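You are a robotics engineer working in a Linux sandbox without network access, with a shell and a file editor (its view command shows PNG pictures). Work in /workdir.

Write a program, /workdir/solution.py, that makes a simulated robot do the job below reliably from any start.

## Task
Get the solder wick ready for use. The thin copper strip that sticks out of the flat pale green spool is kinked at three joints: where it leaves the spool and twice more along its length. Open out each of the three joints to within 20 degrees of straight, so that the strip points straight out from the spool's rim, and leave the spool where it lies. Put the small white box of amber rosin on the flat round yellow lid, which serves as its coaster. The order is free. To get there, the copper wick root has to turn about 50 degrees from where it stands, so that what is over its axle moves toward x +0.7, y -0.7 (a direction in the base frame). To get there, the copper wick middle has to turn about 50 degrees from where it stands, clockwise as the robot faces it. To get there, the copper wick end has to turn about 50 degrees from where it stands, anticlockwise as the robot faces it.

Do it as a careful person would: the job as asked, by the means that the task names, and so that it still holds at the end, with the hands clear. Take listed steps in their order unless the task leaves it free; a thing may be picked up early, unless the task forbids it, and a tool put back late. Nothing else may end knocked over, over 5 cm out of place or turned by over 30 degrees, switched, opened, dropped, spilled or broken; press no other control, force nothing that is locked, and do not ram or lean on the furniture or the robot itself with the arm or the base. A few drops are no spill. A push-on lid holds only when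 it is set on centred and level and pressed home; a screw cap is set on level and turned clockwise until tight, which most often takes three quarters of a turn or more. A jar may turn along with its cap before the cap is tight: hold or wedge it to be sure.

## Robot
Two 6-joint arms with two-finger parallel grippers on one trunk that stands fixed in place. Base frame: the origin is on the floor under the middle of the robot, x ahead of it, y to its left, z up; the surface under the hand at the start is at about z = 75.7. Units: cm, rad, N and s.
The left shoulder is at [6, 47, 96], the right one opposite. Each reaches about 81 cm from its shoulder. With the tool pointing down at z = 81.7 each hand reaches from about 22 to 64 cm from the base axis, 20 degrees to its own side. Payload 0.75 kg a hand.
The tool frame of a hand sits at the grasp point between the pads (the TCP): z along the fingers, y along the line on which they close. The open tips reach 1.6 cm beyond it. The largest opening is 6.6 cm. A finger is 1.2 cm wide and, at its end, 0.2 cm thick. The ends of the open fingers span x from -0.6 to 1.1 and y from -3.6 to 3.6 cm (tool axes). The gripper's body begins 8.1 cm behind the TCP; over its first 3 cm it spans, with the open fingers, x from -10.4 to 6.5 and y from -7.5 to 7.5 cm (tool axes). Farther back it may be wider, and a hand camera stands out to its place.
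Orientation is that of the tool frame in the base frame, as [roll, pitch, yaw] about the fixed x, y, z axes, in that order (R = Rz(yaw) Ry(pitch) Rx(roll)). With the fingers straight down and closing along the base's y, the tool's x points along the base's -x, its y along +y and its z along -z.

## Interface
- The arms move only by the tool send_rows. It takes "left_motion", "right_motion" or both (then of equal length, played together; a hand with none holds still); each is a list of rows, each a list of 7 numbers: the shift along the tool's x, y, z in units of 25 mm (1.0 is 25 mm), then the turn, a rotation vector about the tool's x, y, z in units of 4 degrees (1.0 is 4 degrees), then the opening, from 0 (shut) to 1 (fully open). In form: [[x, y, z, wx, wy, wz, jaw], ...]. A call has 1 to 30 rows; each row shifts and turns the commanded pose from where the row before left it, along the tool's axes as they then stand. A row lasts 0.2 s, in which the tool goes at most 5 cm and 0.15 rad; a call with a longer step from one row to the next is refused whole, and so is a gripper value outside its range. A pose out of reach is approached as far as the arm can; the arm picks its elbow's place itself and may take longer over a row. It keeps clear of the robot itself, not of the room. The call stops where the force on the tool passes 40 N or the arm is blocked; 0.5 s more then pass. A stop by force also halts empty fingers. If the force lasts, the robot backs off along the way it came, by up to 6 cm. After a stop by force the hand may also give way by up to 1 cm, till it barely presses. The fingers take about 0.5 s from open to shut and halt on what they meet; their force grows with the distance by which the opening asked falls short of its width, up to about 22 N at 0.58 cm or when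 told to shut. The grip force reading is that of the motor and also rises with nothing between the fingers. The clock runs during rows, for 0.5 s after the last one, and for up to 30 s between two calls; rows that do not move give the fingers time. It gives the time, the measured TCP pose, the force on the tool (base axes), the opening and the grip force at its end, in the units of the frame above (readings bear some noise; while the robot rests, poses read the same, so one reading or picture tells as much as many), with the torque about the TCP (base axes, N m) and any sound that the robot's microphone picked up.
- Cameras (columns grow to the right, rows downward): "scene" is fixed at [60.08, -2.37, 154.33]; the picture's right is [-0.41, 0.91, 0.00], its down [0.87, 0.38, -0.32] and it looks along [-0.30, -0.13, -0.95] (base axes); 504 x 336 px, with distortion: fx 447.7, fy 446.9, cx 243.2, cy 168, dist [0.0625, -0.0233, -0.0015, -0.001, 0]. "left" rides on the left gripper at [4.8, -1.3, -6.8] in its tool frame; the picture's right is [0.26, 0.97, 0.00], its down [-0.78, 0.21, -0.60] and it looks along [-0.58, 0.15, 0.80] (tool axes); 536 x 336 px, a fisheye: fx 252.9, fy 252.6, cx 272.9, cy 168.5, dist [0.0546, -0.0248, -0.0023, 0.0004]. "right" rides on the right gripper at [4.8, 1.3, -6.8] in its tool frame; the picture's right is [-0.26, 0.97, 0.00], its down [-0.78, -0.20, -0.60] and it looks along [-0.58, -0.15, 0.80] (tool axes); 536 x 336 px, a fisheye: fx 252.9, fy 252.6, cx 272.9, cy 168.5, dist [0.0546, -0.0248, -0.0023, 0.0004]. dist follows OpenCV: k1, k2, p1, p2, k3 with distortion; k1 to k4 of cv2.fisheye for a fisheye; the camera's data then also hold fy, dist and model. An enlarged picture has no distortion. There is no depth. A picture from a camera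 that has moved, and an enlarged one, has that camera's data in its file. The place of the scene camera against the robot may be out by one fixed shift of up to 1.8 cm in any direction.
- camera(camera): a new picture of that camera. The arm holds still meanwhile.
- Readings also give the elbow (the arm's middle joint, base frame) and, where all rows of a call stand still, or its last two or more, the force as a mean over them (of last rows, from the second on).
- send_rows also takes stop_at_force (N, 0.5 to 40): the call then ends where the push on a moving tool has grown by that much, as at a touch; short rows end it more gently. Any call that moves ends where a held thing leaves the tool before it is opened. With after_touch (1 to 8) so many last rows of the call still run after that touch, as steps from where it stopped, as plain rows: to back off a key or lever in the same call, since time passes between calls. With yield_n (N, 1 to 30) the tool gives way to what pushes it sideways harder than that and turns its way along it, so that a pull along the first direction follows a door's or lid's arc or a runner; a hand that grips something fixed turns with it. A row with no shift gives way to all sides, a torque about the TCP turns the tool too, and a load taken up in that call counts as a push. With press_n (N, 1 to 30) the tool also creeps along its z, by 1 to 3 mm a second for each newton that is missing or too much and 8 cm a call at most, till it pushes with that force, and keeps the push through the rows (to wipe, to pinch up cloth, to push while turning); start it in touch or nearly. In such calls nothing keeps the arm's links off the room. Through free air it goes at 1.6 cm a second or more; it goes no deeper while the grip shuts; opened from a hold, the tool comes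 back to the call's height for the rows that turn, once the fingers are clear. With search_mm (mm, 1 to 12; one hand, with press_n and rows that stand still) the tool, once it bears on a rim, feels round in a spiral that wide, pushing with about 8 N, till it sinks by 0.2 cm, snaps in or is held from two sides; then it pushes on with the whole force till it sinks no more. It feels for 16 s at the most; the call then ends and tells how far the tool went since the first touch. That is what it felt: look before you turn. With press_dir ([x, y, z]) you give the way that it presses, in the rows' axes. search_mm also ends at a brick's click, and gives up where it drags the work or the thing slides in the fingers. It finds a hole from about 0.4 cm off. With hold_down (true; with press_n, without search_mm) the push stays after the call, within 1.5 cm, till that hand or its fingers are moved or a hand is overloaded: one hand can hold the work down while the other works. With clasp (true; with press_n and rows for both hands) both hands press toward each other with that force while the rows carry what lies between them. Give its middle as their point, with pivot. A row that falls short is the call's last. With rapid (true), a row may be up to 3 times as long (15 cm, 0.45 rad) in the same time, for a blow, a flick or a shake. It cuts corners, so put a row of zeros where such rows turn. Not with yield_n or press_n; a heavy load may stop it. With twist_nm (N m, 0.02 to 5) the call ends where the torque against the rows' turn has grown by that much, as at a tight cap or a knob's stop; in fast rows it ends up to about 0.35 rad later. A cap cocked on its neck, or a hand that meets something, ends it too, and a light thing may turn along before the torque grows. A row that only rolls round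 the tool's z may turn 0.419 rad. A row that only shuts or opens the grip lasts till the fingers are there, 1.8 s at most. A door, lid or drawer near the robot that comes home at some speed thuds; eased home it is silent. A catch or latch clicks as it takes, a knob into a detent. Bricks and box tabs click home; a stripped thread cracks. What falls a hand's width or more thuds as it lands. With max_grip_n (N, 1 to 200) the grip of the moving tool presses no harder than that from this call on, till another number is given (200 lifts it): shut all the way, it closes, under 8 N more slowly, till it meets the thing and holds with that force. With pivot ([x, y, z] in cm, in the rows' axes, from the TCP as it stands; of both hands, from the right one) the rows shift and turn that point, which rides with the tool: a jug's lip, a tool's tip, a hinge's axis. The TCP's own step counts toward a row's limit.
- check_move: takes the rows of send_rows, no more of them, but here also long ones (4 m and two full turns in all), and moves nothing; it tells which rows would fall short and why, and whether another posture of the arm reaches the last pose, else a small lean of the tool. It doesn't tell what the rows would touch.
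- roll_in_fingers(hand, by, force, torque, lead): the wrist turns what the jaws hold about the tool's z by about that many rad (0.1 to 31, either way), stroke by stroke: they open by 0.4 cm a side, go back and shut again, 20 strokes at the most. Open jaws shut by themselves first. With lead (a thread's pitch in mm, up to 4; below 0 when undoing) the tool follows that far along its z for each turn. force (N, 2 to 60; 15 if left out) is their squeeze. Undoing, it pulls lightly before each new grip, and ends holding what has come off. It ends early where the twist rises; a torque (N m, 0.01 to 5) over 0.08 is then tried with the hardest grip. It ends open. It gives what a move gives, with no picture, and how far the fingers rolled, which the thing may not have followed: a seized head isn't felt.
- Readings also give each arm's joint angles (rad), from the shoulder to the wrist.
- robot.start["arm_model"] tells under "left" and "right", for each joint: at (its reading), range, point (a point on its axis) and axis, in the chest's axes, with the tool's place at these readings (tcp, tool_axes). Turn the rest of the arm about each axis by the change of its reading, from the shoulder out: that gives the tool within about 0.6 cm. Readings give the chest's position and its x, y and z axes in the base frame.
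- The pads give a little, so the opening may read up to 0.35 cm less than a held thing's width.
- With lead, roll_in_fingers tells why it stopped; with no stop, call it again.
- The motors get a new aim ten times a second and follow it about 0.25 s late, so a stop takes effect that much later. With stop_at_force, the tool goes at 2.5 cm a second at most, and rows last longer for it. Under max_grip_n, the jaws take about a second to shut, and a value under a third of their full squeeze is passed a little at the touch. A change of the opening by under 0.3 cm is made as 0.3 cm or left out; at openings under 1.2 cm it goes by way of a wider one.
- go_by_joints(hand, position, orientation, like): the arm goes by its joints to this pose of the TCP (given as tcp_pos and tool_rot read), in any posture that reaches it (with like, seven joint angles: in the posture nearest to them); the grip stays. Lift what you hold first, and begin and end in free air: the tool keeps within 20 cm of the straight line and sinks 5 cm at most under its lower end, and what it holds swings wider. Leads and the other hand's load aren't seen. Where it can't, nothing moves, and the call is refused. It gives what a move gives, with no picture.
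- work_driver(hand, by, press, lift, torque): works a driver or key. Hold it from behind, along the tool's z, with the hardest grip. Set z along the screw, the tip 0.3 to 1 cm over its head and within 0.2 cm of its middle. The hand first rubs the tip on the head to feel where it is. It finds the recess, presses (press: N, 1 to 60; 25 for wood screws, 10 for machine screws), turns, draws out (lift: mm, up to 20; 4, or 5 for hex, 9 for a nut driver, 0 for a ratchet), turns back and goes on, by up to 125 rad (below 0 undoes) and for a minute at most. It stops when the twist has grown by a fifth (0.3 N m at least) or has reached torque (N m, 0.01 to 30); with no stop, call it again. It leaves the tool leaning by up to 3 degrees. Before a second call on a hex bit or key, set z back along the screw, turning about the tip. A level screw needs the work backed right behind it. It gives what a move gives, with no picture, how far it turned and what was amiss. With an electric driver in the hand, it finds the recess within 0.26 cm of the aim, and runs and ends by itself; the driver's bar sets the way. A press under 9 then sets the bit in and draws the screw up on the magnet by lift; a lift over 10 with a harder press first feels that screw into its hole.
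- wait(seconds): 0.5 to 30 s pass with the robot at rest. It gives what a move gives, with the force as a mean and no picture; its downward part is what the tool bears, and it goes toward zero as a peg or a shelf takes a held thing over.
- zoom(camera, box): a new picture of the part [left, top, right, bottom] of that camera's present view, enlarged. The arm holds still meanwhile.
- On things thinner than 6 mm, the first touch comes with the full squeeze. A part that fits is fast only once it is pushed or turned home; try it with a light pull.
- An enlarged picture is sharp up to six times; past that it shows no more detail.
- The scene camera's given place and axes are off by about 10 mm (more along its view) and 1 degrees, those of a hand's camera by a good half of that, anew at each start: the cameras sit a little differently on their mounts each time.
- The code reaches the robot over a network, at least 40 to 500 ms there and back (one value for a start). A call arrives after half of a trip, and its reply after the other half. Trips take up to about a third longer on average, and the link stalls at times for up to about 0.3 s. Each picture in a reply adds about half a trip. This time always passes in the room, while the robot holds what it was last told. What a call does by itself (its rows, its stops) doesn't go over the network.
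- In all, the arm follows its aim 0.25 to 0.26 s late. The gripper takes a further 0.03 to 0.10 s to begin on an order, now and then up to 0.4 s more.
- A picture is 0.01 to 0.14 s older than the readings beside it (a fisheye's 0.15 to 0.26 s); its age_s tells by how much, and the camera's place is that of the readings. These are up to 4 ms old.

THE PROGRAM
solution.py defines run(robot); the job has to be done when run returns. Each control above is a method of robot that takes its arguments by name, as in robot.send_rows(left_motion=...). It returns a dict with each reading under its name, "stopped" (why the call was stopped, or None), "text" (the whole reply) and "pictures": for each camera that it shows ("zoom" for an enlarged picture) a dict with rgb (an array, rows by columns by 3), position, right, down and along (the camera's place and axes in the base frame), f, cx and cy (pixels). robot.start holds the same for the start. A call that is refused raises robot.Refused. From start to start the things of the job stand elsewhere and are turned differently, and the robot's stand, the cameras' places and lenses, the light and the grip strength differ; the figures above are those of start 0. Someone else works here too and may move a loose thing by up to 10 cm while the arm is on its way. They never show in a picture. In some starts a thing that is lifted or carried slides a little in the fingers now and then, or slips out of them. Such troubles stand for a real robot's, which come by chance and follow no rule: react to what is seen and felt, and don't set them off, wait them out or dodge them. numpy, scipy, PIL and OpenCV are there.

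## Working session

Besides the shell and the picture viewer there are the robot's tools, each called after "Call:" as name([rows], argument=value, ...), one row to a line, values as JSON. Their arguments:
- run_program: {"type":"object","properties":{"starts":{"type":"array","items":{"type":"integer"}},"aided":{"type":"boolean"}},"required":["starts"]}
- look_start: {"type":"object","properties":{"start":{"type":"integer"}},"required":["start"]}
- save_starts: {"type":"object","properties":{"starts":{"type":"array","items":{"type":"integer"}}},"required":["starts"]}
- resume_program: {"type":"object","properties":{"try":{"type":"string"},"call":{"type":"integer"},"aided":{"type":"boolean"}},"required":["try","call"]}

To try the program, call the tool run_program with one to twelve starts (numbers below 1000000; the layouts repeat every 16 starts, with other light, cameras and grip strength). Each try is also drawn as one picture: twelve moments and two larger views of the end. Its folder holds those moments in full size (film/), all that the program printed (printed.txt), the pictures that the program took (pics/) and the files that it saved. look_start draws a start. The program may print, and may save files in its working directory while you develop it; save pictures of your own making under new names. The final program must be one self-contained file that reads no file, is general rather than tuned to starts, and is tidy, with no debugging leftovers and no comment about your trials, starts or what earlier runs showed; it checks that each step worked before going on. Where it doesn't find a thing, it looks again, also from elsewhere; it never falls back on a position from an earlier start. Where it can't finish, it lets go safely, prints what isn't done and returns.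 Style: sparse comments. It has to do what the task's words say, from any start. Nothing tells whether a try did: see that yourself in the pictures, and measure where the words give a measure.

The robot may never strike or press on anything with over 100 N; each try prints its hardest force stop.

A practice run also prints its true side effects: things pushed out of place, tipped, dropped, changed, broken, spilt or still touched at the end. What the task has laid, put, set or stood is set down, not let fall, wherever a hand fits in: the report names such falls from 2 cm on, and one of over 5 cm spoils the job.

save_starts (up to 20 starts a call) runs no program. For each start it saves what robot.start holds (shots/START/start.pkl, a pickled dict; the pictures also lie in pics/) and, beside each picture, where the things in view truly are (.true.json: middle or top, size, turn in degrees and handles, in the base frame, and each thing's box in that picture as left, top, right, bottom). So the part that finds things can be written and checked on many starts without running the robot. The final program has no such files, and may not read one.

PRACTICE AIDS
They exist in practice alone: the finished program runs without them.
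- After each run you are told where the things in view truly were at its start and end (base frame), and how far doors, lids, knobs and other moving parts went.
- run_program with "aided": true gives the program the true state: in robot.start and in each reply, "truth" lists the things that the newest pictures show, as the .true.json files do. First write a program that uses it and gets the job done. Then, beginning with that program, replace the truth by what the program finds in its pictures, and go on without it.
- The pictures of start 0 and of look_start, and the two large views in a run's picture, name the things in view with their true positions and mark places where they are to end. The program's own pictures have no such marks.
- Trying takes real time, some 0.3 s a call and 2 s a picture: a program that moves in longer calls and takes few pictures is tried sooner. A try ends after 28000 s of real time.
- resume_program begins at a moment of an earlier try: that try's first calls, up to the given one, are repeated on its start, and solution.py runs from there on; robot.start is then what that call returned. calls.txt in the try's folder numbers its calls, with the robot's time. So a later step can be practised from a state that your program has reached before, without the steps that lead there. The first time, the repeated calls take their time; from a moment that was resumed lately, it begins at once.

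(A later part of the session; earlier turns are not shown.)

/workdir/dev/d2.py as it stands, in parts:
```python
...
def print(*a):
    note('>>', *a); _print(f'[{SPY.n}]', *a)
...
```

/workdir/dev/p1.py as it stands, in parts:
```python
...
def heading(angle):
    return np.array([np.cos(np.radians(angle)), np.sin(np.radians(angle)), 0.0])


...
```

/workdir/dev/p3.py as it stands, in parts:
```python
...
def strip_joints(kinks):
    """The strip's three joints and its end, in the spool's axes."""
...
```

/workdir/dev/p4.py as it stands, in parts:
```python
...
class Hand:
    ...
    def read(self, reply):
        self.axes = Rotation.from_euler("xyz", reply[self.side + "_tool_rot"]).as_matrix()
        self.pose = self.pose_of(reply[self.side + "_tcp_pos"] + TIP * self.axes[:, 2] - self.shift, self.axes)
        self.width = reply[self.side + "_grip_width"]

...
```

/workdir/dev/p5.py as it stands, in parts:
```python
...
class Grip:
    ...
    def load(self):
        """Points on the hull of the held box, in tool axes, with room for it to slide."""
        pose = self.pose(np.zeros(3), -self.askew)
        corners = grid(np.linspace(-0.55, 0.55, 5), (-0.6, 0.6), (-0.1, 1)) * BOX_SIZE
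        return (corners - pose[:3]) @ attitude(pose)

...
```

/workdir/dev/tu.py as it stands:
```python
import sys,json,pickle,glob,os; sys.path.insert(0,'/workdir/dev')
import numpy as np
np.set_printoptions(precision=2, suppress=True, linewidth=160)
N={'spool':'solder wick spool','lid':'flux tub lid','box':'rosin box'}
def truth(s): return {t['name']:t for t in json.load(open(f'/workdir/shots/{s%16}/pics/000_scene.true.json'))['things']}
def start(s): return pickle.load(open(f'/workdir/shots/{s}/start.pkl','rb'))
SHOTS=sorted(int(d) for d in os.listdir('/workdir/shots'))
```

Call:
run_program(starts=[150,151,152,153,156,158])

```text
start 150: the program ran to its end; ended at 978 s after 481 calls; force stops 0; side effects: none; picture: runs/029_start150/film.png
truly, at the start (base frame, cm): copper wick middle middle [44.4, -9.2, 76.5], turned to -50.0 degrees (shut -60.0, open 60.0); rosin box middle [49.6, -9.1, 76.1], turned -59.0 degrees; flux tub lid middle [54.0, 4.2, 75.4], turned -90.0 degrees; ring light switch middle [42.9, -41.2, 102.3], turned to 44.0 degrees (shut 0.0, open 44.0); microscope head middle [36.2, -45.0, 104.8], slid to -0.0 (shut -2.0, open 2.0); focus knob middle [46.1, -52.6, 96.5], turned to -0.2 degrees (shut -300.0, open 300.0); microscope cord middle [58.3, -36.9, 85.1]; dust blower middle [36.8, -39.7, 78.8]; flux paste tub middle [40.6, -31.9, 77.8], turned -145.0 degrees; battery cell pack middle [53.0, -34.3, 78.2], turned -90.0 degrees; heat tape roll middle [51.9, -34.5, 77.0], turned -90.0 degrees; grey chip middle [39.6, -49.2, 76.1], turned -94.0 degrees; green chip middle [40.8, -50.6, 76.1], turned -94.0 degrees; paste jar lid middle [43.5, -53.1, 76.4], turned -90.0 degrees; solder paste jar middle [36.6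, -53.0, 77.5], turned 10.0 degrees; solder wick spool middle [42.0, -6.0, 75.4], turned -90.0 degrees
truly, at the end (base frame, cm): copper wick root middle [43.5, -8.3, 75.9], turned to 49.9 degrees (shut -60.0, open 60.0); copper wick end middle [45.3, -10.2, 77.2], turned to 50.0 degrees (shut -60.0, open 60.0); rosin box middle [51.1, -1.5, 76.0], turned -45.0 degrees; flux tub lid middle [54.0, 4.3, 75.4], turned -90.0 degrees; microscope head middle [36.2, -45.0, 104.8], slid to -0.0 (shut -2.0, open 2.0); dust blower middle [36.8, -39.7, 78.8]; flux paste tub middle [40.6, -31.9, 77.8], turned -145.0 degrees; ring light switch middle [42.9, -41.2, 102.3], turned to 44.0 degrees (shut 0.0, open 44.0); solder wick spool middle [42.0, -6.0, 75.4], turned -90.0 degrees
truly, parts that move: copper wick middle turns from -60 (shut) to 60 (open) degrees: -50 at the start, -50 to -50 on the way, -50 at the end; ring light switch turns from 0 (shut) to 44 (open) degrees: 44 at the start, 44 to 44 on the way, 44 at the end; microscope head slides from -20 (shut) to 20 (open) mm: -0 at the start, -0 to -0 on the way, -0 at the end; focus knob turns from -300 (shut) to 300 (open) degrees: -0.2 at the start, -0.2 to -0.2 on the way, -0.2 at the end; copper wick root turns from -60 (shut) to 60 (open) degrees: 49.9 at the start, 49.9 to 49.9 on the way, 49.9 at the end; copper wick end turns from -60 (shut) to 60 (open) degrees: 50 at the start, 50 to 50 on the way, 50 at the end; motors drawer slides from 0 (shut) to 95 (open) mm: 0 at the start, 0 to 0 on the way, 0 at the end; speakers drawer slides from 0 (shut) to 95 (open) mm: 0 at the start, 0 to 0 on the way, 0 at the end
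[39] Looking again: injected abort
[98] Looking again: the box slipped out of the fingers
[129] Looking again: neither hand can get there safely
[148] Looking again: the box is no longer where it was
[175] Looking again: no camera shows the box
[201] Looking again: no camera shows the box
[227] Looking again: no camera shows the box
[253] Looking again: no camera shows the box
[278] Looking again: no camera shows the box
[304] Looking again: no camera shows the box
[329] Looking again: no camera shows the box
[355] Looking again: no camera shows the box
[380] Looking again: no camera shows the box
[405] Looking again: no camera shows the box
[431] Looking again: no camera shows the box
[456] Looking again: no camera shows the box
[481] No last look: no camera shows the box
[481] Not done: straighten the strip, put the box on the lid

start 151: the program ran to its end; ended at 398 s after 255 calls; force stops 0; side effects: none; picture: runs/029_start151/film.png
truly, at the start (base frame, cm): rosin box middle [53.2, -21.9, 76.1], turned 33.0 degrees; flux tub lid middle [50.9, 0.0, 75.4], turned -90.0 degrees; ring light switch middle [42.9, -41.2, 102.3], turned to 44.0 degrees (shut 0.0, open 44.0); microscope head middle [36.2, -45.0, 104.8], slid to -0.0 (shut -2.0, open 2.0); flux paste tub middle [41.5, -30.7, 77.8], turned -74.0 degrees; dust blower middle [36.8, -39.7, 78.8]; battery cell pack middle [53.0, -34.3, 78.2], turned -90.0 degrees; heat tape roll middle [51.9, -34.5, 77.0], turned -90.0 degrees; microscope cord middle [58.3, -36.9, 85.1]; solder wick spool middle [42.0, -6.0, 75.4], turned -90.0 degrees; grey chip middle [39.6, -49.2, 76.1], turned -94.0 degrees; green chip middle [40.8, -50.6, 76.1], turned -94.0 degrees; solder paste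 jar middle [36.6, -53.0, 77.5], turned 10.0 degrees; paste jar lid middle [43.5, -53.1, 76.4], turned -90.0 degrees; speakers drawer middle [65.2, 6.3, 86.1], slid to 0.0 (shut 0.0, open 9.5); motors drawer middle [65.2, -0.4, 86.1], slid to 0.0 (shut 0.0, open 9.5)
truly, at the end (base frame, cm): rosin box middle [51.0, 0.3, 77.0], turned 116.0 degrees; flux tub lid middle [51.1, 0.3, 75.4], turned -90.0 degrees; microscope head middle [36.2, -45.0, 104.8], slid to -0.0 (shut -2.0, open 2.0); dust blower middle [36.8, -39.7, 78.8]; flux paste tub middle [41.5, -30.7, 77.8], turned -74.0 degrees; ring light switch middle [42.9, -41.2, 102.3], turned to 44.0 degrees (shut 0.0, open 44.0); solder wick spool middle [41.7, -6.6, 75.4], turned -90.0 degrees
truly, parts that move: ring light switch turns from 0 (shut) to 44 (open) degrees: 44 at the start, 44 to 44 on the way, 44 at the end; microscope head slides from -20 (shut) to 20 (open) mm: -0 at the start, -0 to -0 on the way, -0 at the end; speakers drawer slides from 0 (shut) to 95 (open) mm: 0 at the start, 0 to 0 on the way, 0 at the end; motors drawer slides from 0 (shut) to 95 (open) mm: 0 at the start, 0 to 0 on the way, 0 at the end; cameras drawer slides from 0 (shut) to 95 (open) mm: 0 at the start, 0 to 0 on the way, 0 at the end; ports drawer slides from 0 (shut) to 95 (open) mm: 0 at the start, 0 to 0 on the way, 0 at the end; shields drawer slides from 0 (shut) to 95 (open) mm: 0 at the start, 0 to 0 on the way, 0 at the end; trays drawer slides from 0 (shut) to 95 (open) mm: 0 at the start, 0 to 0 on the way, 0 at the end
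[43] Looking again: injected abort
[110] Looking again: the box slipped out of the fingers
[255] The strip is straight and the box stands on the lid.

start 152: the program ran to its end; ended at 1209 s after 491 calls; force stops 0; side effects: none; picture: runs/029_start152/film.png
truly, at the start (base frame, cm): copper wick end middle [45.3, -15.2, 77.2], turned to 50.0 degrees (shut -60.0, open 60.0); rosin box middle [56.8, -9.5, 76.1], turned 110.0 degrees; flux tub lid middle [54.0, -1.1, 75.4], turned -90.0 degrees; microscope head middle [36.2, -50.0, 104.8], slid to -0.0 (shut -2.0, open 2.0); flux paste tub middle [41.3, -35.0, 77.8], turned -57.0 degrees; dust blower middle [36.8, -44.7, 78.8]; microscope cord middle [58.3, -41.9, 85.1]; battery cell pack middle [53.0, -39.3, 78.2], turned -90.0 degrees; solder wick spool middle [42.0, -11.0, 75.4], turned -90.0 degrees; heat tape roll middle [51.9, -39.5, 77.0], turned -90.0 degrees; speakers drawer middle [68.3, 5.2, 86.1], slid to 0.0 (shut 0.0, open 9.5); cameras drawer middle [68.3, 11.9, 86.1], slid to 0.0 (shut 0.0, open 9.5); motors drawer middle [68.3, -1.5, 86.1], slid to 0.0 (shut 0.0, open 9.5); grey chip middle [39.6, -54.2, 76.1], turned -94.0 degrees; shields drawer middle [68.3, 5.2, 81.4], slid to 0.0 (shut 0.0, open 9.5); chips drawer middle [68.3, 11.9, 81.4], slid to 0.0 (shut 0.0, open 9.5)
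truly, at the end (base frame, cm): copper wick root middle [43.5, -13.3, 75.9], turned to 49.9 degrees (shut -60.0, open 60.0); copper wick middle middle [44.4, -14.2, 76.5], turned to -50.0 degrees (shut -60.0, open 60.0); copper wick end middle [45.3, -15.2, 77.2], turned to 50.0 degrees (shut -60.0, open 60.0); rosin box middle [51.4, -6.7, 76.0], turned 141.0 degrees; flux tub lid middle [55.6, -0.2, 75.4], turned -91.0 degrees; solder wick spool middle [42.0, -11.0, 75.4], turned -90.0 degrees; flux paste tub middle [41.3, -35.0, 77.8], turned -57.0 degrees; microscope head middle [36.2, -50.0, 104.8], slid to -0.0 (shut -2.0, open 2.0); dust blower middle [36.8, -44.7, 78.8]
truly, parts that move: copper wick end turns from -60 (shut) to 60 (open) degrees: 50 at the start, 50 to 50 on the way, 50 at the end; microscope head slides from -20 (shut) to 20 (open) mm: -0 at the start, -0 to -0 on the way, -0 at the end; speakers drawer slides from 0 (shut) to 95 (open) mm: 0 at the start, 0 to 0 on the way, 0 at the end; cameras drawer slides from 0 (shut) to 95 (open) mm: 0 at the start, 0 to 0 on the way, 0 at the end; motors drawer slides from 0 (shut) to 95 (open) mm: 0 at the start, 0 to 0 on the way, 0 at the end; shields drawer slides from 0 (shut) to 95 (open) mm: 0 at the start, 0 to 0 on the way, 0 at the end; chips drawer slides from 0 (shut) to 95 (open) mm: 0 at the start, 0 to 0 on the way, 0 at the end; ports drawer slides from 0 (shut) to 95 (open) mm: 0 at the start, 0 to 0 on the way, 0 at the end
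[19] Looking again: the right camera lost the box
[51] Looking again: injected abort
[106] Looking again: the box slipped out of the fingers
[187] Looking again: the lid is no longer where it was
[217] Looking again: the right camera lost the box
[242] Looking again: the box is no longer where it was
[265] Looking again: the box is no longer where it was
[287] Looking again: the box is no longer where it was
[309] Looking again: the box is no longer where it was
[331] Looking again: the box is no longer where it was
[353] Looking again: the box is no longer where it was
[380] Looking again: the right camera lost the box
[405] Looking again: the box is no longer where it was
[427] Looking again: the box is no longer where it was
[449] Looking again: the box is no longer where it was
[471] Looking again: the box is no longer where it was
[491] Not done: straighten the strip, put the box on the lid

start 153: the program ran to its end; ended at 321 s after 259 calls; force stops 0; side effects: none; picture: runs/029_start153/film.png
truly, at the start (base frame, cm): rosin box middle [49.7, 2.0, 76.1], turned -106.0 degrees; flux tub lid middle [51.0, 10.0, 75.4], turned -90.0 degrees; ring light switch middle [42.9, -31.2, 102.3], turned to 44.0 degrees (shut 0.0, open 44.0); microscope head middle [36.2, -35.0, 104.8], slid to -0.0 (shut -2.0, open 2.0); zoom knob middle [32.2, -37.3, 99.7], turned to 0.0 degrees (shut 0.0, open 270.0); flux paste tub middle [36.5, -20.2, 77.8], turned 138.0 degrees; dust blower middle [36.8, -29.7, 78.8]; solder wick spool middle [42.0, 4.0, 75.4], turned -90.0 degrees; battery cell pack middle [53.0, -24.3, 78.2], turned -90.0 degrees; microscope cord middle [58.3, -26.9, 85.1]; heat tape roll middle [51.9, -24.5, 77.0], turned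 -90.0 degrees; motors drawer middle [65.3, 9.6, 86.1], slid to 0.0 (shut 0.0, open 9.5); speakers drawer middle [65.3, 16.3, 86.1], slid to 0.0 (shut 0.0, open 9.5); ports drawer middle [65.3, 2.9, 86.1], slid to 0.0 (shut 0.0, open 9.5); cameras drawer middle [65.3, 23.0, 86.1], slid to 0.0 (shut 0.0, open 9.5); grey chip middle [39.6, -39.2, 76.1], turned -94.0 degrees
truly, at the end (base frame, cm): rosin box middle [51.4, 11.6, 77.0], turned -95.0 degrees; flux tub lid middle [51.3, 11.7, 75.4], turned -91.0 degrees; microscope head middle [36.2, -35.0, 104.8], slid to -0.0 (shut -2.0, open 2.0); flux paste tub middle [36.5, -20.2, 77.8], turned 138.0 degrees; dust blower middle [36.8, -29.7, 78.8]; solder wick spool middle [40.6, 5.5, 75.4], turned -98.0 degrees; solder paste jar middle [36.6, -43.0, 77.5], turned 10.0 degrees; grey chip middle [39.6, -39.2, 76.1], turned -94.0 degrees; soldering iron middle [27.1, -49.5, 76.4], turned 180.0 degrees; green chip middle [40.8, -40.6, 76.1], turned -94.0 degrees
truly, parts that move: ring light switch turns from 0 (shut) to 44 (open) degrees: 44 at the start, 44 to 44 on the way, 44 at the end; microscope head slides from -20 (shut) to 20 (open) mm: -0 at the start, -0 to -0 on the way, -0 at the end; zoom knob turns from 0 (shut) to 270 (open) degrees: 0 at the start, 0 to 0 on the way, 0 at the end; motors drawer slides from 0 (shut) to 95 (open) mm: 0 at the start, 0 to 0 on the way, 0 at the end; speakers drawer slides from 0 (shut) to 95 (open) mm: 0 at the start, 0 to 0 on the way, 0 at the end; ports drawer slides from 0 (shut) to 95 (open) mm: 0 at the start, 0 to 0 on the way, 0 at the end; cameras drawer slides from 0 (shut) to 95 (open) mm: 0 at the start, 0 to 0 on the way, 0 at the end; copper wick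 root turns from -60 (shut) to 60 (open) degrees: 49.9 at the start, -9.9 to 49.9 on the way, -6.6 at the end
[35] Looking again: injected abort
[90] Looking again: the box slipped out of the fingers
[259] The strip is straight and the box stands on the lid.

start 156: the program ran to its end; ended at 509 s after 274 calls; force stops 0; side effects: none; picture: runs/029_start156/film.png
truly, at the start (base frame, cm): rosin box middle [42.5, -17.6, 76.1], turned -67.0 degrees; flux tub lid middle [51.1, -5.0, 75.4], turned -90.0 degrees; flux paste tub middle [34.6, -36.1, 77.8], turned -6.0 degrees; microscope head middle [36.2, -50.0, 104.8], slid to -0.0 (shut -2.0, open 2.0); dust blower middle [36.8, -44.7, 78.8]; solder wick spool middle [42.0, -11.0, 75.4], turned -90.0 degrees; battery cell pack middle [53.0, -39.3, 78.2], turned -90.0 degrees; heat tape roll middle [51.9, -39.5, 77.0], turned -90.0 degrees; microscope cord middle [58.3, -41.9, 85.1]; focus knob middle [46.1, -57.6, 96.5], turned to -0.2 degrees (shut -300.0, open 300.0); ports drawer middle [65.4, -12.1, 86.1], slid to 0.0 (shut 0.0, open 9.5); grey chip middle [39.6, -54.2, 76.1], turned -94.0 degrees; keys drawer middle [65.4, -12.1, 81.4], slid to 0.0 (shut 0.0, open 9.5); green chip middle [40.8, -55.6, 76.1], turned -94.0 degrees; motors drawer middle [65.4, -5.4, 86.1], slid to 0.0 (shut 0.0, open 9.5); solder paste jar middle [36.6, -58.0, 77.5], turned 10.0 degrees
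truly, at the end (base frame, cm): copper wick root middle [43.8, -13.5, 75.9], turned to 49.8 degrees (shut -60.0, open 60.0); copper wick middle middle [44.8, -14.4, 76.5], turned to -50.0 degrees (shut -60.0, open 60.0); copper wick end middle [45.7, -15.5, 77.2], turned to 50.0 degrees (shut -60.0, open 60.0); rosin box middle [52.0, -5.1, 77.0], turned 6.0 degrees; flux tub lid middle [51.3, -4.8, 75.4], turned -89.0 degrees; flux paste tub middle [34.6, -36.1, 77.8], turned -6.0 degrees; solder wick spool middle [42.4, -11.3, 75.4], turned -90.0 degrees; microscope head middle [36.2, -50.0, 104.8], slid to -0.0 (shut -2.0, open 2.0); dust blower middle [36.8, -44.7, 78.8]; ring light switch middle [42.9, -46.2, 102.3], turned to 44.0 degrees (shut 0.0, open 44.0)
truly, parts that move: microscope head slides from -20 (shut) to 20 (open) mm: -0 at the start, -0 to -0 on the way, -0 at the end; focus knob turns from -300 (shut) to 300 (open) degrees: -0.2 at the start, -0.2 to -0.2 on the way, -0.2 at the end; ports drawer slides from 0 (shut) to 95 (open) mm: 0 at the start, 0 to 0 on the way, 0 at the end; keys drawer slides from 0 (shut) to 95 (open) mm: 0 at the start, 0 to 0 on the way, 0 at the end; motors drawer slides from 0 (shut) to 95 (open) mm: 0 at the start, 0 to 0 on the way, 0 at the end; speakers drawer slides from 0 (shut) to 95 (open) mm: 0 at the start, 0 to 0 on the way, 0 at the end; cameras drawer slides from 0 (shut) to 95 (open) mm: 0 at the start, 0 to 0 on the way, 0 at the end; shields drawer slides from 0 (shut) to 95 (open) mm: 0 at the start, 0 to 0 on the way, 0 at the end
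[41] Looking again: injected abort
[102] Looking again: the box slipped out of the fingers
[185] Looking again: the spool is no longer where it was
[192] Looking again: the spool is no longer where it was
[199] Looking again: the spool is no longer where it was
[206] Looking again: the spool is no longer where it was
[213] Looking again: the spool is no longer where it was
[220] Looking again: the spool is no longer where it was
[227] Looking again: the spool is no longer where it was
[234] Looking again: the spool is no longer where it was
[241] Looking again: the spool is no longer where it was
[248] Looking again: the spool is no longer where it was
[255] Looking again: the spool is no longer where it was
[262] Looking again: the spool is no longer where it was
[269] Looking again: the spool is no longer where it was
[274] Not done: straighten the strip

start 158: the program ran to its end; ended at 554 s after 415 calls; force stops 0; side effects: flux tub/cap was pushed out of place; picture: runs/029_start158/film.png
truly, at the start (base frame, cm): copper wick root middle [43.5, 1.8, 75.9], turned to 49.9 degrees (shut -60.0, open 60.0); copper wick end middle [45.3, -0.2, 77.2], turned to 50.0 degrees (shut -60.0, open 60.0); rosin box middle [48.2, 4.0, 76.1], turned 21.0 degrees; flux tub lid middle [57.8, 10.0, 75.4], turned -90.0 degrees; ring light switch middle [43.0, -31.1, 102.3], turned to 44.0 degrees (shut 0.0, open 44.0); microscope head middle [36.2, -35.0, 104.8], slid to -0.0 (shut -2.0, open 2.0); solder wick spool middle [42.0, 4.0, 75.4], turned -90.0 degrees; zoom knob middle [32.2, -37.3, 99.7], turned to 0.0 degrees (shut 0.0, open 270.0); flux paste tub middle [42.1, -22.3, 77.8], turned -83.0 degrees; dust blower middle [36.8, -29.6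, 78.8]; battery cell pack middle [53.0, -24.3, 78.2], turned -90.0 degrees; cameras drawer middle [72.1, 23.0, 86.1], slid to 0.0 (shut 0.0, open 9.5); speakers drawer middle [72.1, 16.3, 86.1], slid to 0.0 (shut 0.0, open 9.5); heat tape roll middle [51.9, -24.5, 77.0], turned -90.0 degrees; microscope cord middle [58.3, -26.9, 85.1]; motors drawer middle [72.1, 9.6, 86.1], slid to 0.0 (shut 0.0, open 9.5)
truly, at the end (base frame, cm): rosin box middle [62.3, 10.8, 77.0], turned 82.0 degrees; flux tub lid middle [62.1, 11.0, 75.4], turned -128.0 degrees; microscope head middle [36.2, -35.0, 104.8], slid to -0.0 (shut -2.0, open 2.0); ring light switch middle [43.0, -31.1, 102.3], turned to 44.0 degrees (shut 0.0, open 44.0); dust blower middle [36.8, -29.6, 78.8]; flux paste tub middle [42.1, -22.3, 77.8], turned -83.0 degrees; solder paste jar middle [36.6, -43.0, 77.5], turned 10.0 degrees; solder wick spool middle [41.8, 4.3, 75.4], turned -91.0 degrees; grey chip middle [39.6, -39.2, 76.1], turned -94.0 degrees; soldering iron middle [27.1, -49.5, 76.4], turned 180.0 degrees; focus knob middle [46.1, -42.6, 96.5], turned to -0.2 degrees (shut -300.0, open 300.0); green chip middle [40.8, -40.6, 76.1], turned -94.0 degrees
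truly, parts that move: copper wick root turns from -60 (shut) to 60 (open) degrees: 49.9 at the start, -9.8 to 49.9 on the way, -8.5 at the end; copper wick end turns from -60 (shut) to 60 (open) degrees: 50 at the start, 1.2 to 50 on the way, 1.2 at the end; ring light switch turns from 0 (shut) to 44 (open) degrees: 44 at the start, 44 to 44 on the way, 44 at the end; microscope head slides from -20 (shut) to 20 (open) mm: -0 at the start, -0 to -0 on the way, -0 at the end; zoom knob turns from 0 (shut) to 270 (open) degrees: 0 at the start, 0 to 0 on the way, 0 at the end; cameras drawer slides from 0 (shut) to 95 (open) mm: 0 at the start, 0 to 0 on the way, 0 at the end; speakers drawer slides from 0 (shut) to 95 (open) mm: 0 at the start, 0 to 0 on the way, 0 at the end; motors drawer slides from 0 (shut) to 95 (open) mm: 0 at the start, 0 to 0 on the way, 0 at the end
[36] Looking again: injected abort
[67] Looking again: the left camera lost the box
[94] Looking again: the left hand fell short: stopped in row 1 (left hand): the held thing left the tool; the commanded pose is now the measured one
[135] Looking again: the box slipped out of the fingers
[415] The strip is straight and the box stands on the lid.
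```

```bash
cd /workdir/runs; grep -v "scene\|glide" 029_start156/trace.txt | cut -c1-130 | head -42; echo; grep -v "glide\|spool scene" 029_start158/trace.txt | cut -c1-130 | head -90
```

```text
 11 sight 3 spool hand [ 1.12 -0.85  0.36] -4 0.94 [ 47. -52.  55.] 
 11 align right [ 1.12 -0.85  0.36] [ 1.12 -0.85  0.36]
 12 choose 2.55 right 2.00 0.00 0.00  30 [49.19 -5.25 75.9 ]
 14 sight 4 box hand [-0.56 -0.64 -0.86] -5
 14 align right [-0.56 -0.64 -0.86] [ 0.57 -1.49 -0.5 ]
 20 sight 5 box hand [ 0.38  0.07 -0.1 ] -1
 24 sight 6 box hand [0.07 0.15 0.14] -1
 30 grasp 2.00 [-0.09 -0.04  0.05]
 41 >> Looking again: injected abort
 57 touch_down [ 0.21 -0.01 -0.52] lag 0.75 F [4.5, 9.9, 8.5] w 1.96
 66 choose 2.21 right 2.00 0.00 0.00  30 [49.19 -5.24 75.9 ]
 68 sight 10 box hand [ 0.6  -0.72  0.11] -7
 68 align right [ 0.6  -0.72  0.11] [ 1.17 -2.21 -0.39]
 74 sight 11 box hand [ 0.31  0.39 -0.15] 0
 77 sight 12 box hand [-0.07  0.25  0.2 ] 0
 83 grasp 2.00 [ 0.02  0.21 -0.03]
102 >> Looking again: the box slipped out of the fingers
117 sight 16 spool hand NONE
120 sight 17 box hand NONE
123 sight 18 box hand [-4.82  3.14 -2.45] -8
124 choose 1.11 right 2.00 0.00 0.00  30 [49.18 -5.22 75.9 ]
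126 sight 19 box hand [-1.59 -1.44 -0.4 ] -8
126 align right [-1.59 -1.44 -0.4 ] [-0.42 -3.65 -0.79]
132 sight 20 box hand [ 0.62 -0.49  0.54] 0
135 sight 21 box hand [ 0.27 -0.11  0.17] 0
141 grasp 1.96 [-0.05  0.22  0.02]
155 sight 22 lid hand [3.09 1.55 0.42] 0
169 touch_down [0.23 0.12 0.08] lag 0.06 F [-7.5, -9.2, 3.2] w 1.92
183 choose 0.09 right [90.  5. -6.]
185 sight 26 spool hand NONE
185 >> Looking again: the spool is no longer where it was
190 choose 0.09 right [90.  5. -6.]
192 sight 30 spool hand NONE
192 >> Looking again: the spool is no longer where it was
197 choose 0.09 right [90.  5. -6.]
199 sight 34 spool hand NONE
199 >> Looking again: the spool is no longer where it was
204 choose 0.09 right [90.  5. -6.]
206 sight 38 spool hand NONE
206 >> Looking again: the spool is no longer where it was
211 choose 0.10 right [90.  5. -6.]
213 sight 42 spool hand NONE

  5 sight 1 lid scene [57.92 10.26 75.  ] 0
  6 sight 2 box scene [48.31  4.31 75.  ] 20
 11 sight 3 spool hand [ 0.04 -0.01  0.29] 1 0.37 [ 54. -83.  54.] 
 11 align left [ 0.04 -0.01  0.29] [ 0.04 -0.01  0.29]
 12 choose 1.76 left 2.00 0.00 0.00  30 [57.92 10.26 75.9 ]
 14 sight 4 box hand [ 0.29 -0.43  0.13] 2
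 14 align left [ 0.29 -0.43  0.13] [ 0.33 -0.44  0.42]
 19 sight 5 box hand [-0.03 -0.08  0.11] 1
 22 sight 6 box hand [-0.11 -0.11  0.04] -1
 28 grasp 2.00 [ 0.1  -0.2   0.07]
 36 >> Looking again: injected abort
 51 touch_down [ 0.14 -0.14 -0.42] lag 0.61 F [3.5, -2.1, 2.9] w 2.00
 59 sight 8 lid scene [57.92 10.26 75.  ] 0
 60 sight 9 box scene [48.6   5.93 75.  ] 12
 60 choose 0.85 left 2.00 0.00 0.00  30 [57.92 10.26 75.9 ]
 62 sight 10 box hand [-0.03  0.01  0.09] 2
 62 align left [-0.03  0.01  0.09] [ 0.3  -0.43  0.52]
 67 sight 11 box hand NONE
 67 >> Looking again: the left camera lost the box
 74 sight 13 lid scene [57.92 10.26 75.  ] 0
 75 sight 14 box scene [53.57 -1.19 75.  ] 12
 75 choose 4.25 left 2.00 0.00 -30.00  39 [57.92 10.26 75.9 ]
 77 sight 15 box hand [-0.15 -0.55 -0.04] 1
 77 align left [-0.15 -0.55 -0.04] [ 0.15 -0.98  0.48]
 82 sight 16 box hand [-0.02  0.06 -0.11] 0
 85 sight 17 box hand [-0.12  0.    0.04] 0
 91 grasp 2.02 [-0.01 -0.08  0.1 ]
 94 STOP stopped in row 1 (left hand): the held thing left the tool; the commanded pose is now the measured one
 94 >> Looking again: the left hand fell short: stopped in row 1 (left hand): the held thing left the tool; the commanded pose is 
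101 sight 19 lid scene [57.92 10.26 75.  ] 0
102 sight 20 box scene [54.09 -1.28 75.  ] -18
102 choose 3.21 left 2.00 0.00 -20.00  36 [57.92 10.26 75.9 ]
104 sight 21 box hand [-0.14  0.15 -0.22] 2
104 align left [-0.14  0.15 -0.22] [ 0.01 -0.82  0.26]
109 sight 22 box hand [-0.03 -0.1  -0.07] 0
113 sight 23 box hand [-0.05 -0.04 -0.01] -1
120 grasp 2.00 [0.08 0.   0.16]
135 >> Looking again: the box slipped out of the fingers
142 sight 25 lid scene [57.92 10.27 75.  ] 0
143 sight 26 box scene [56.43  4.82 75.  ] -43
143 choose 1.66 left 2.00 0.00 0.00  33 [57.92 10.27 75.9 ]
145 sight 27 box hand [ 0.06 -0.16 -0.36] 1
145 align left [ 0.06 -0.16 -0.36] [ 0.06 -0.98 -0.1 ]
150 sight 28 box hand [-0.01 -0.01  0.03] 0
153 sight 29 box hand [-0.08  0.    0.01] 0
162 grasp 1.98 [0.5  0.06 0.45]
173 sight 30 lid hand [4.19 0.52 0.16] 0
188 touch_down [ 0.18 -0.07  0.21] lag 1.15 F [11.0, -8.1, 4.9] w 1.98
201 sight 32 lid scene NONE
204 sight 33 lid hand [ 2.15  1.69 -1.15] 0
206 sight 34 box scene [62.08 10.95 75.9 ] -46
206 choose 30.35 left 2.00 0.00 40.00  36 [50.25  3.36 75.  ]
208 sight 35 box hand [0.33 0.38 0.46] 1
208 align left [0.33 0.38 0.46] [ 0.39 -0.6   0.36]
213 sight 36 box hand [-0.05 -0.07 -0.07] 0
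216 sight 37 box hand [-0.04 -0.06  0.01] 0
223 grasp 1.98 [-0.04  0.05 -0.07]
251 touch_down [ 0.14 -0.26  0.04] lag 0.79 F [0.0, 1.9, 3.1] w 1.98
264 sight 39 lid scene [62.05 11.16 75.  ] 0
265 sight 40 box scene [49.82  3.35 75.  ] 0
265 choose 4.46 left 4.80 270.00 0.00  36 [62.05 11.16 75.9 ]
267 sight 41 box hand [-0.71 -0.34 -0.45] 1
267 align left [-0.71 -0.34 -0.45] [-0.32 -0.93 -0.09]
272 sight 42 box hand [-0.15  0.12 -0.1 ] 0
275 sight 43 box hand [-0.04  0.07 -0.02] 0
282 grasp 4.78 [ 0.13  0.06 -0.01]
308 sight 44 lid hand [0.45 0.12 0.38] 0
320 touch_down [ 0.16 -0.02  0.11] lag 0.40 F [-16.9, 14.1, 5.4] w 4.78
332 sight 46 lid scene [62.15 11.24 75.  ] 0
333 sight 47 box scene [62.36 11.07 75.9 ] 81
333 choose 0.75 left [-90.   5.  18.]
336 sight 48 spool hand [-0.06  0.24  0.22] 2 0.95 [ 53. -53.  55.] 
336 align left [-0.06  0.24  0.22] [-0.38 -0.7   0.12]
340 sight 49 spool hand [-0.09 -0.11 -0.04] 0 0.93 [ 52. -53.  57.] 
357 touch_down [ 0.08 -0.11 -0.39] lag 0.36 F [3.1, -2.0, 3.4] w 0.00
363 sight 50 spool hand [-0.05  0.14 -0.03] -1 0.91 [ 24. -61.  39.] 
379 touch_down [ 0.21 -0.21 -0.36] lag 0.86 F [5.7, -7.2, 3.4] w 0.00
385 sight 51 spool hand [-0.14  0.19  0.03] 0 0.89 [-8. 12. 37.] 
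401 touch_down [ 0.18 -0.02 -0.38] lag 0.19 F [0.2, 0.5, 0.4] w 0.00
407 sight 52 spool hand [ 0.04 -0.   -0.04] 0 0.94 [-10.  12.  -3.] 
414 sight 54 lid scene [62.14 11.24 75.  ] 0
415 sight 55 box scene [62.36 11.06 75.9 ] 81
415 >> The strip is straight and the box stands on the lid.
415 max force 180 [-28.8  16.2   6.2] spare 4.21
```

```bash
cd /workdir/runs; cut -c1-130 029_start153/trace.txt | grep -v glide; grep -n "" 029_start156/trace.txt | sed -n 22,32p | cut -c1-100; cd ../dev; python3 t21.py 029_start156 "[13,14,15,16,17,18,26,30]" >/dev/null; ls ../runs/029_start156/pics | sed -n 28,60p | grep png | tr '\n' ' '
```

```text
  4 sight 0 spool scene [41.07  5.61 75.  ] -46
  5 sight 1 lid scene [50.01 11.44 75.  ] 0
  6 sight 2 box scene [48.68  3.55 75.  ] -106
 11 sight 3 spool hand [ 0.94 -1.82 -0.04] 0 0.00 [ 25. -15.  15.] 
 11 align left [ 0.94 -1.82 -0.04] [ 0.94 -1.82 -0.04]
 12 choose 2.56 left 4.80 90.00 8.00  30 [50.01 11.44 75.9 ]
 14 sight 4 box hand [0.53 0.1  0.14] 0
 14 align left [0.53 0.1  0.14] [ 1.48 -1.72  0.11]
 19 sight 5 box hand [ 0.12  0.27 -0.03] 0
 22 sight 6 box hand [-0.05  0.11 -0.  ] 0
 28 grasp 4.90 [ 0.12 -0.12  0.18]
 35 >> Looking again: injected abort
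 50 touch_down [-0.01  0.24 -0.49] lag -2.12 F [14.2, -18.0, -9.6] w 4.88
 57 sight 7 spool scene [41.07  5.61 75.  ] -46
 58 sight 8 lid scene [50.16 12.82 75.  ] 0
 59 sight 9 box scene [48.82  5.94 75.  ] -100
 59 choose 2.89 left 4.80 90.00 0.00  30 [50.16 12.82 75.9 ]
 61 sight 10 box hand [0.05 0.66 0.05] -5
 61 align left [0.05 0.66 0.05] [ 1.53 -1.06  0.16]
 66 sight 11 box hand [-0.07 -0.17 -0.06] 2
 70 sight 12 box hand [ 0.08 -0.07  0.03] 1
 77 grasp 4.77 [ 0.16  0.05 -0.04]
 90 >> Looking again: the box slipped out of the fingers
 96 sight 13 spool scene [41.07  5.61 75.  ] -46
 97 sight 14 lid scene [50.22 12.9  75.  ] 0
 98 sight 15 box scene [49.44  9.67 75.9 ] -93
 98 choose 3.03 left 4.80 90.00 0.00  33 [50.22 12.9  75.9 ]
100 sight 16 box hand [ 0.02 -0.28  0.1 ] -2
100 align left [ 0.02 -0.28  0.1 ] [ 1.55 -1.34  0.26]
105 sight 17 box hand [-0.06  0.19 -0.13] 0
109 sight 18 box hand [ 0.03 -0.01  0.04] 0
115 grasp 4.79 [ 0.11 -0.04  0.18]
124 sight 19 lid hand [-0.    0.5   0.03] 0
139 touch_down [ 0.14 -0.16  0.03] lag 0.90 F [-3.1, 4.6, 4.5] w 4.79
150 sight 20 spool scene [41.07  5.61 75.  ] -46
151 sight 21 lid scene [50.35 13.09 75.  ] 0
152 sight 22 box scene [50.49 12.99 75.9 ] -96
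152 choose 0.67 left [-90.   5.  18.]
155 sight 23 spool hand [-0.79  0.02 -0.07] -2 0.94 [ 53. -54.  56.] 
155 align left [-0.79  0.02 -0.07] [ 0.75 -1.32  0.19]
160 sight 24 spool hand [ 0.14 -0.1  -0.04] -1 0.95 [ 50. -54.  59.] 
178 touch_down [ 0.07 -0.2  -0.39] lag 1.21 F [7.0, -7.6, 11.5] w 0.00
185 sight 25 spool hand [-0.08  0.23 -0.01] 0 0.90 [ 26. -64.  45.] 
200 touch_down [ 0.11 -0.03 -0.37] lag 0.81 F [-1.2, -3.6, 6.6] w 0.00
206 sight 26 spool hand [-0.97  1.    0.04] -6 0.90 [ 21. -53.  45.] 
222 touch_down [ 0.27 -0.08 -0.41] lag 0.57 F [-3.5, 4.2, 3.7] w 0.00
228 sight 27 spool hand [-0.38  0.35 -0.02] -1 0.94 [-10.  10.  45.] 
243 touch_down [ 0.13 -0.11 -0.37] lag 1.03 F [-7.7, 5.8, 5.8] w 0.00
250 sight 28 spool hand [ 0.02  0.03 -0.  ] 0 0.94 [-10.  10.  -0.] 
257 sight 29 spool scene [39.7   7.15 75.  ] -54
258 sight 30 lid scene [50.34 13.09 75.  ] 0
259 sight 31 box scene [50.49 12.99 75.9 ] -96
259 >> The strip is straight and the box stands on the lid.
259 max force 34 [ 15.2 -21.1  -6.6] spare 6.29
22: 77 sight 12 box hand [-0.07  0.25  0.2 ] 0
23: 82 glide [-0.09  0.11 -0.02]
24: 83 grasp 2.00 [ 0.02  0.21 -0.03]
25:102 >> Looking again: the box slipped out of the fingers
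26:108 sight 13 spool scene [ 40.1  -11.52  75.  ] -44
27:109 sight 14 lid scene [49.18 -5.22 75.  ] 0
28:110 sight 15 box scene NONE
29:117 sight 16 spool hand NONE
30:120 sight 17 box hand NONE
31:123 sight 18 box hand [-4.82  3.14 -2.45] -8
32:124 choose 1.11 right 2.00 0.00 0.00  30 [49.18 -5.22 75.9 ]
078_scene.png 079_zoom.png 080_zoom.png 081_zoom.png 084_zoom.png 091_zoom.png 094_zoom.png 129_scene.png 130_zoom.png 131_zoom.png 132_zoom.png 134_zoom.png 137_zoom.png 139_zoom.png 140_zoom.png 142_left.png 143_zoom.png 
```

View /tmp/a.png

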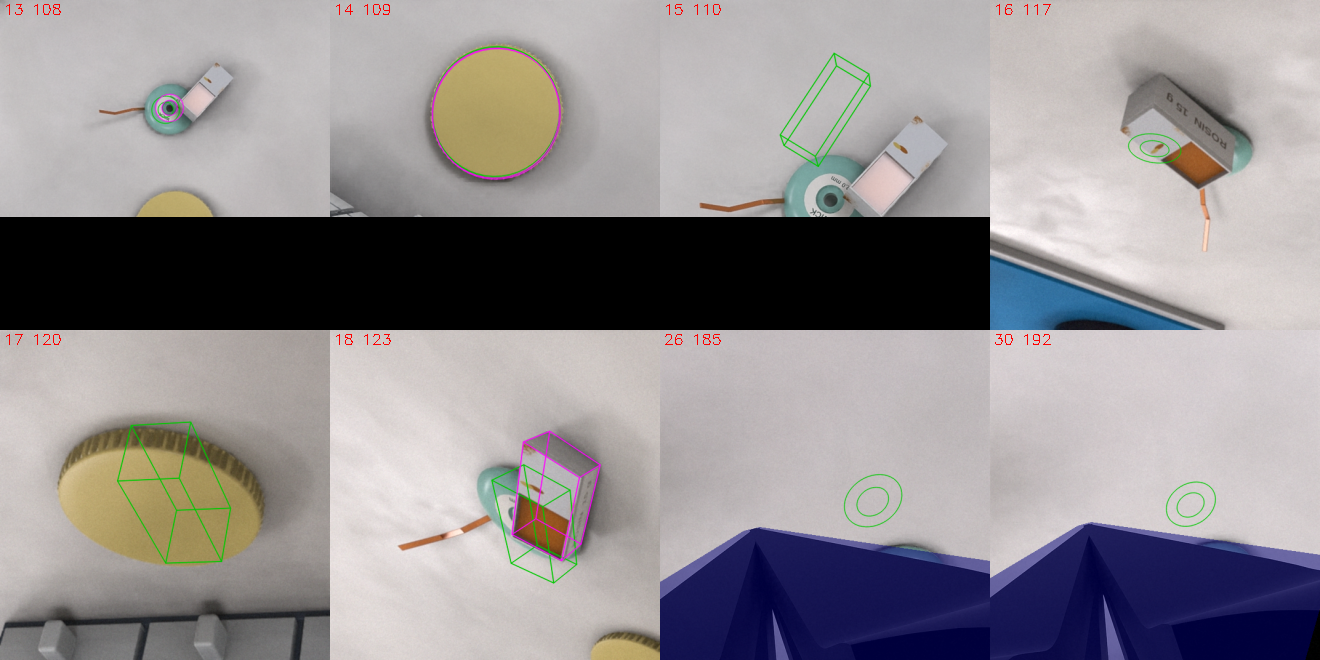

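```bash
cd /workdir/dev; cat > t27.py <<'E'
from t7 import *
import re
res={}
for d in sorted(glob.glob('/workdir/runs/0[2-9]*_start*')):
    if int(d.split('/')[-1][:3])<int(sys.argv[1]): continue
    try: L=pickle.load(open(d+'/log.pkl','rb')); T=open(d+'/trace.txt').read().splitlines()
    except: continue
    td=[(int(t[:3]),np.array(list(map(float,re.findall(r'-?\d+\.\d*',t.split('[')[1])[:3])))) for t in T if 'touch_down' in t and t.endswith('w 0.00')]
    H=[l for l in L if l['name']=='spool' and l['pivot'] is not None and l['result'] and l['doubt']<1]
    ang=[t.split('[')[1].split(']')[0] for t in T if 'choose' in t and t.count('[')==1 and len(t.split('[')[0].split())==4]
    for n,e in td:
        b=[l for l in H if l['n']<n]; a=[l for l in H if n<l['n']<n+16]
        if not b or not a: continue
        b=max([l for l in b if l['n']>b[-1]['n']-8],key=lambda l:l['result']['clarity'])['result']; a=max(a,key=lambda l:l['result']['clarity'])['result']
        peak,valley,end=strip_joints(b['kinks'])[1:,2]; mark='V' if valley>.6 else 'P' if 4*peak>end else 'E'
        u=heading(b['yaw']); res.setdefault(mark,[]).append((round((a['at']-b['at'])@u,2),round(e@u,2),d.split('/')[-1],b['kinks'].round(0),a['kinks'].round(0),ang[:1]))
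for m,r in res.items():
    x=np.array([q[:2] for q in r]); print(m,len(r),'shift',np.percentile(x[:,0],(0,5,25,50,75,95,100)),'tip err',np.percentile(x[:,1],(0,25,50,75,100)))
    for q in sorted(r,key=lambda q:-abs(q[0]))[:7]: print('   ',*q)
E
python3 t27.py 20
```

```text
V 43 shift [-0.34 -0.28 -0.04  0.05  0.12  0.26  0.29] tip err [-0.15 -0.04 -0.01  0.09  0.25]
    -0.34 -0.04 022_start124 [ 51. -56.  57.] [-10.  11.  32.] ['90.  5. -6.']
    -0.33 -0.02 023_start128 [ 52. -52.  52.] [-6.  2.  4.] ['90.  5.  0.']
    0.29 0.04 024_start136 [ 52. -52.  53.] [ 23. -58.  36.] ['90.  5.  0.']
    -0.28 0.02 020_start117 [ 51. -55.  57.] [-3. -4.  7.] ['102.   5.  -6.']
    0.28 0.04 023_start133 [ 53. -55.  55.] [ 24. -61.  39.] ['90.  5. -6.']
    0.26 0.16 022_start111 [ 53. -53.  53.] [ 24. -60.  40.] ['-90.   0.   6.']
    0.23 -0.04 027_start149 [ 53. -55.  55.] [ 24. -58.  37.] ['90.  5. -6.']
P 38 shift [-1.39 -0.54 -0.17 -0.07  0.01  0.14  0.25] tip err [-0.16 -0.04  0.01  0.13  0.33]
    -1.39 0.1 029_start153 [ 26. -64.  45.] [ 21. -53.  45.] ['-90.   5.  18.']
    -0.71 0.31 023_start130 [ 23. -57.  36.] [-10.  10.  34.] [' 90.   5. -30.']
    -0.51 0.22 029_start153 [ 21. -53.  45.] [-10.  10.  45.] ['-90.   5.  18.']
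    -0.43 0.15 023_start127 [ 23. -58.  41.] [-10.  11.  41.] ['-90.   5.  12.']
    -0.36 0.3 027_start146 [ 28. -65.  40.] [-10.  10.  37.] [' 90.   5. -30.']
    -0.35 0.16 022_start111 [ 24. -60.  40.] [-10.  10.  42.] ['-90.   0.   6.']
    -0.33 0.21 022_start121 [ 23. -58.  35.] [-8.  9. 49.] ['-90.   0.  18.']
E 36 shift [-0.23 -0.18 -0.    0.03  0.06  0.17  0.2 ] tip err [-0.16 -0.06 -0.02  0.09  0.26]
    -0.23 0.1 020_start114 [-10.  10.  37.] [-10.  14.  -7.] ['-90.   0.  24.']
    0.2 0.09 022_start111 [-10.  10.  42.] [-10.  14.  -7.] ['-90.   0.   6.']
    -0.18 0.15 022_start126 [-10.  10.  47.] [-10.  10.  -0.] ['-90.   0.  18.']
    -0.18 0.26 023_start130 [-10.  10.  34.] [-10.   9.   0.] [' 90.   5. -30.']
    0.18 0.04 023_start132 [-10.  10.  38.] [-10.   9.   0.] ['90.  5.  0.']
    0.16 0.04 024_start135 [-10.  10.  34.] [-9.  7.  1.] [' 90.   5. -12.']
    0.15 -0.05 024_start134 [-10.  10.  34.] [-7.  4.  3.] [' 90.   5. -12.']
```

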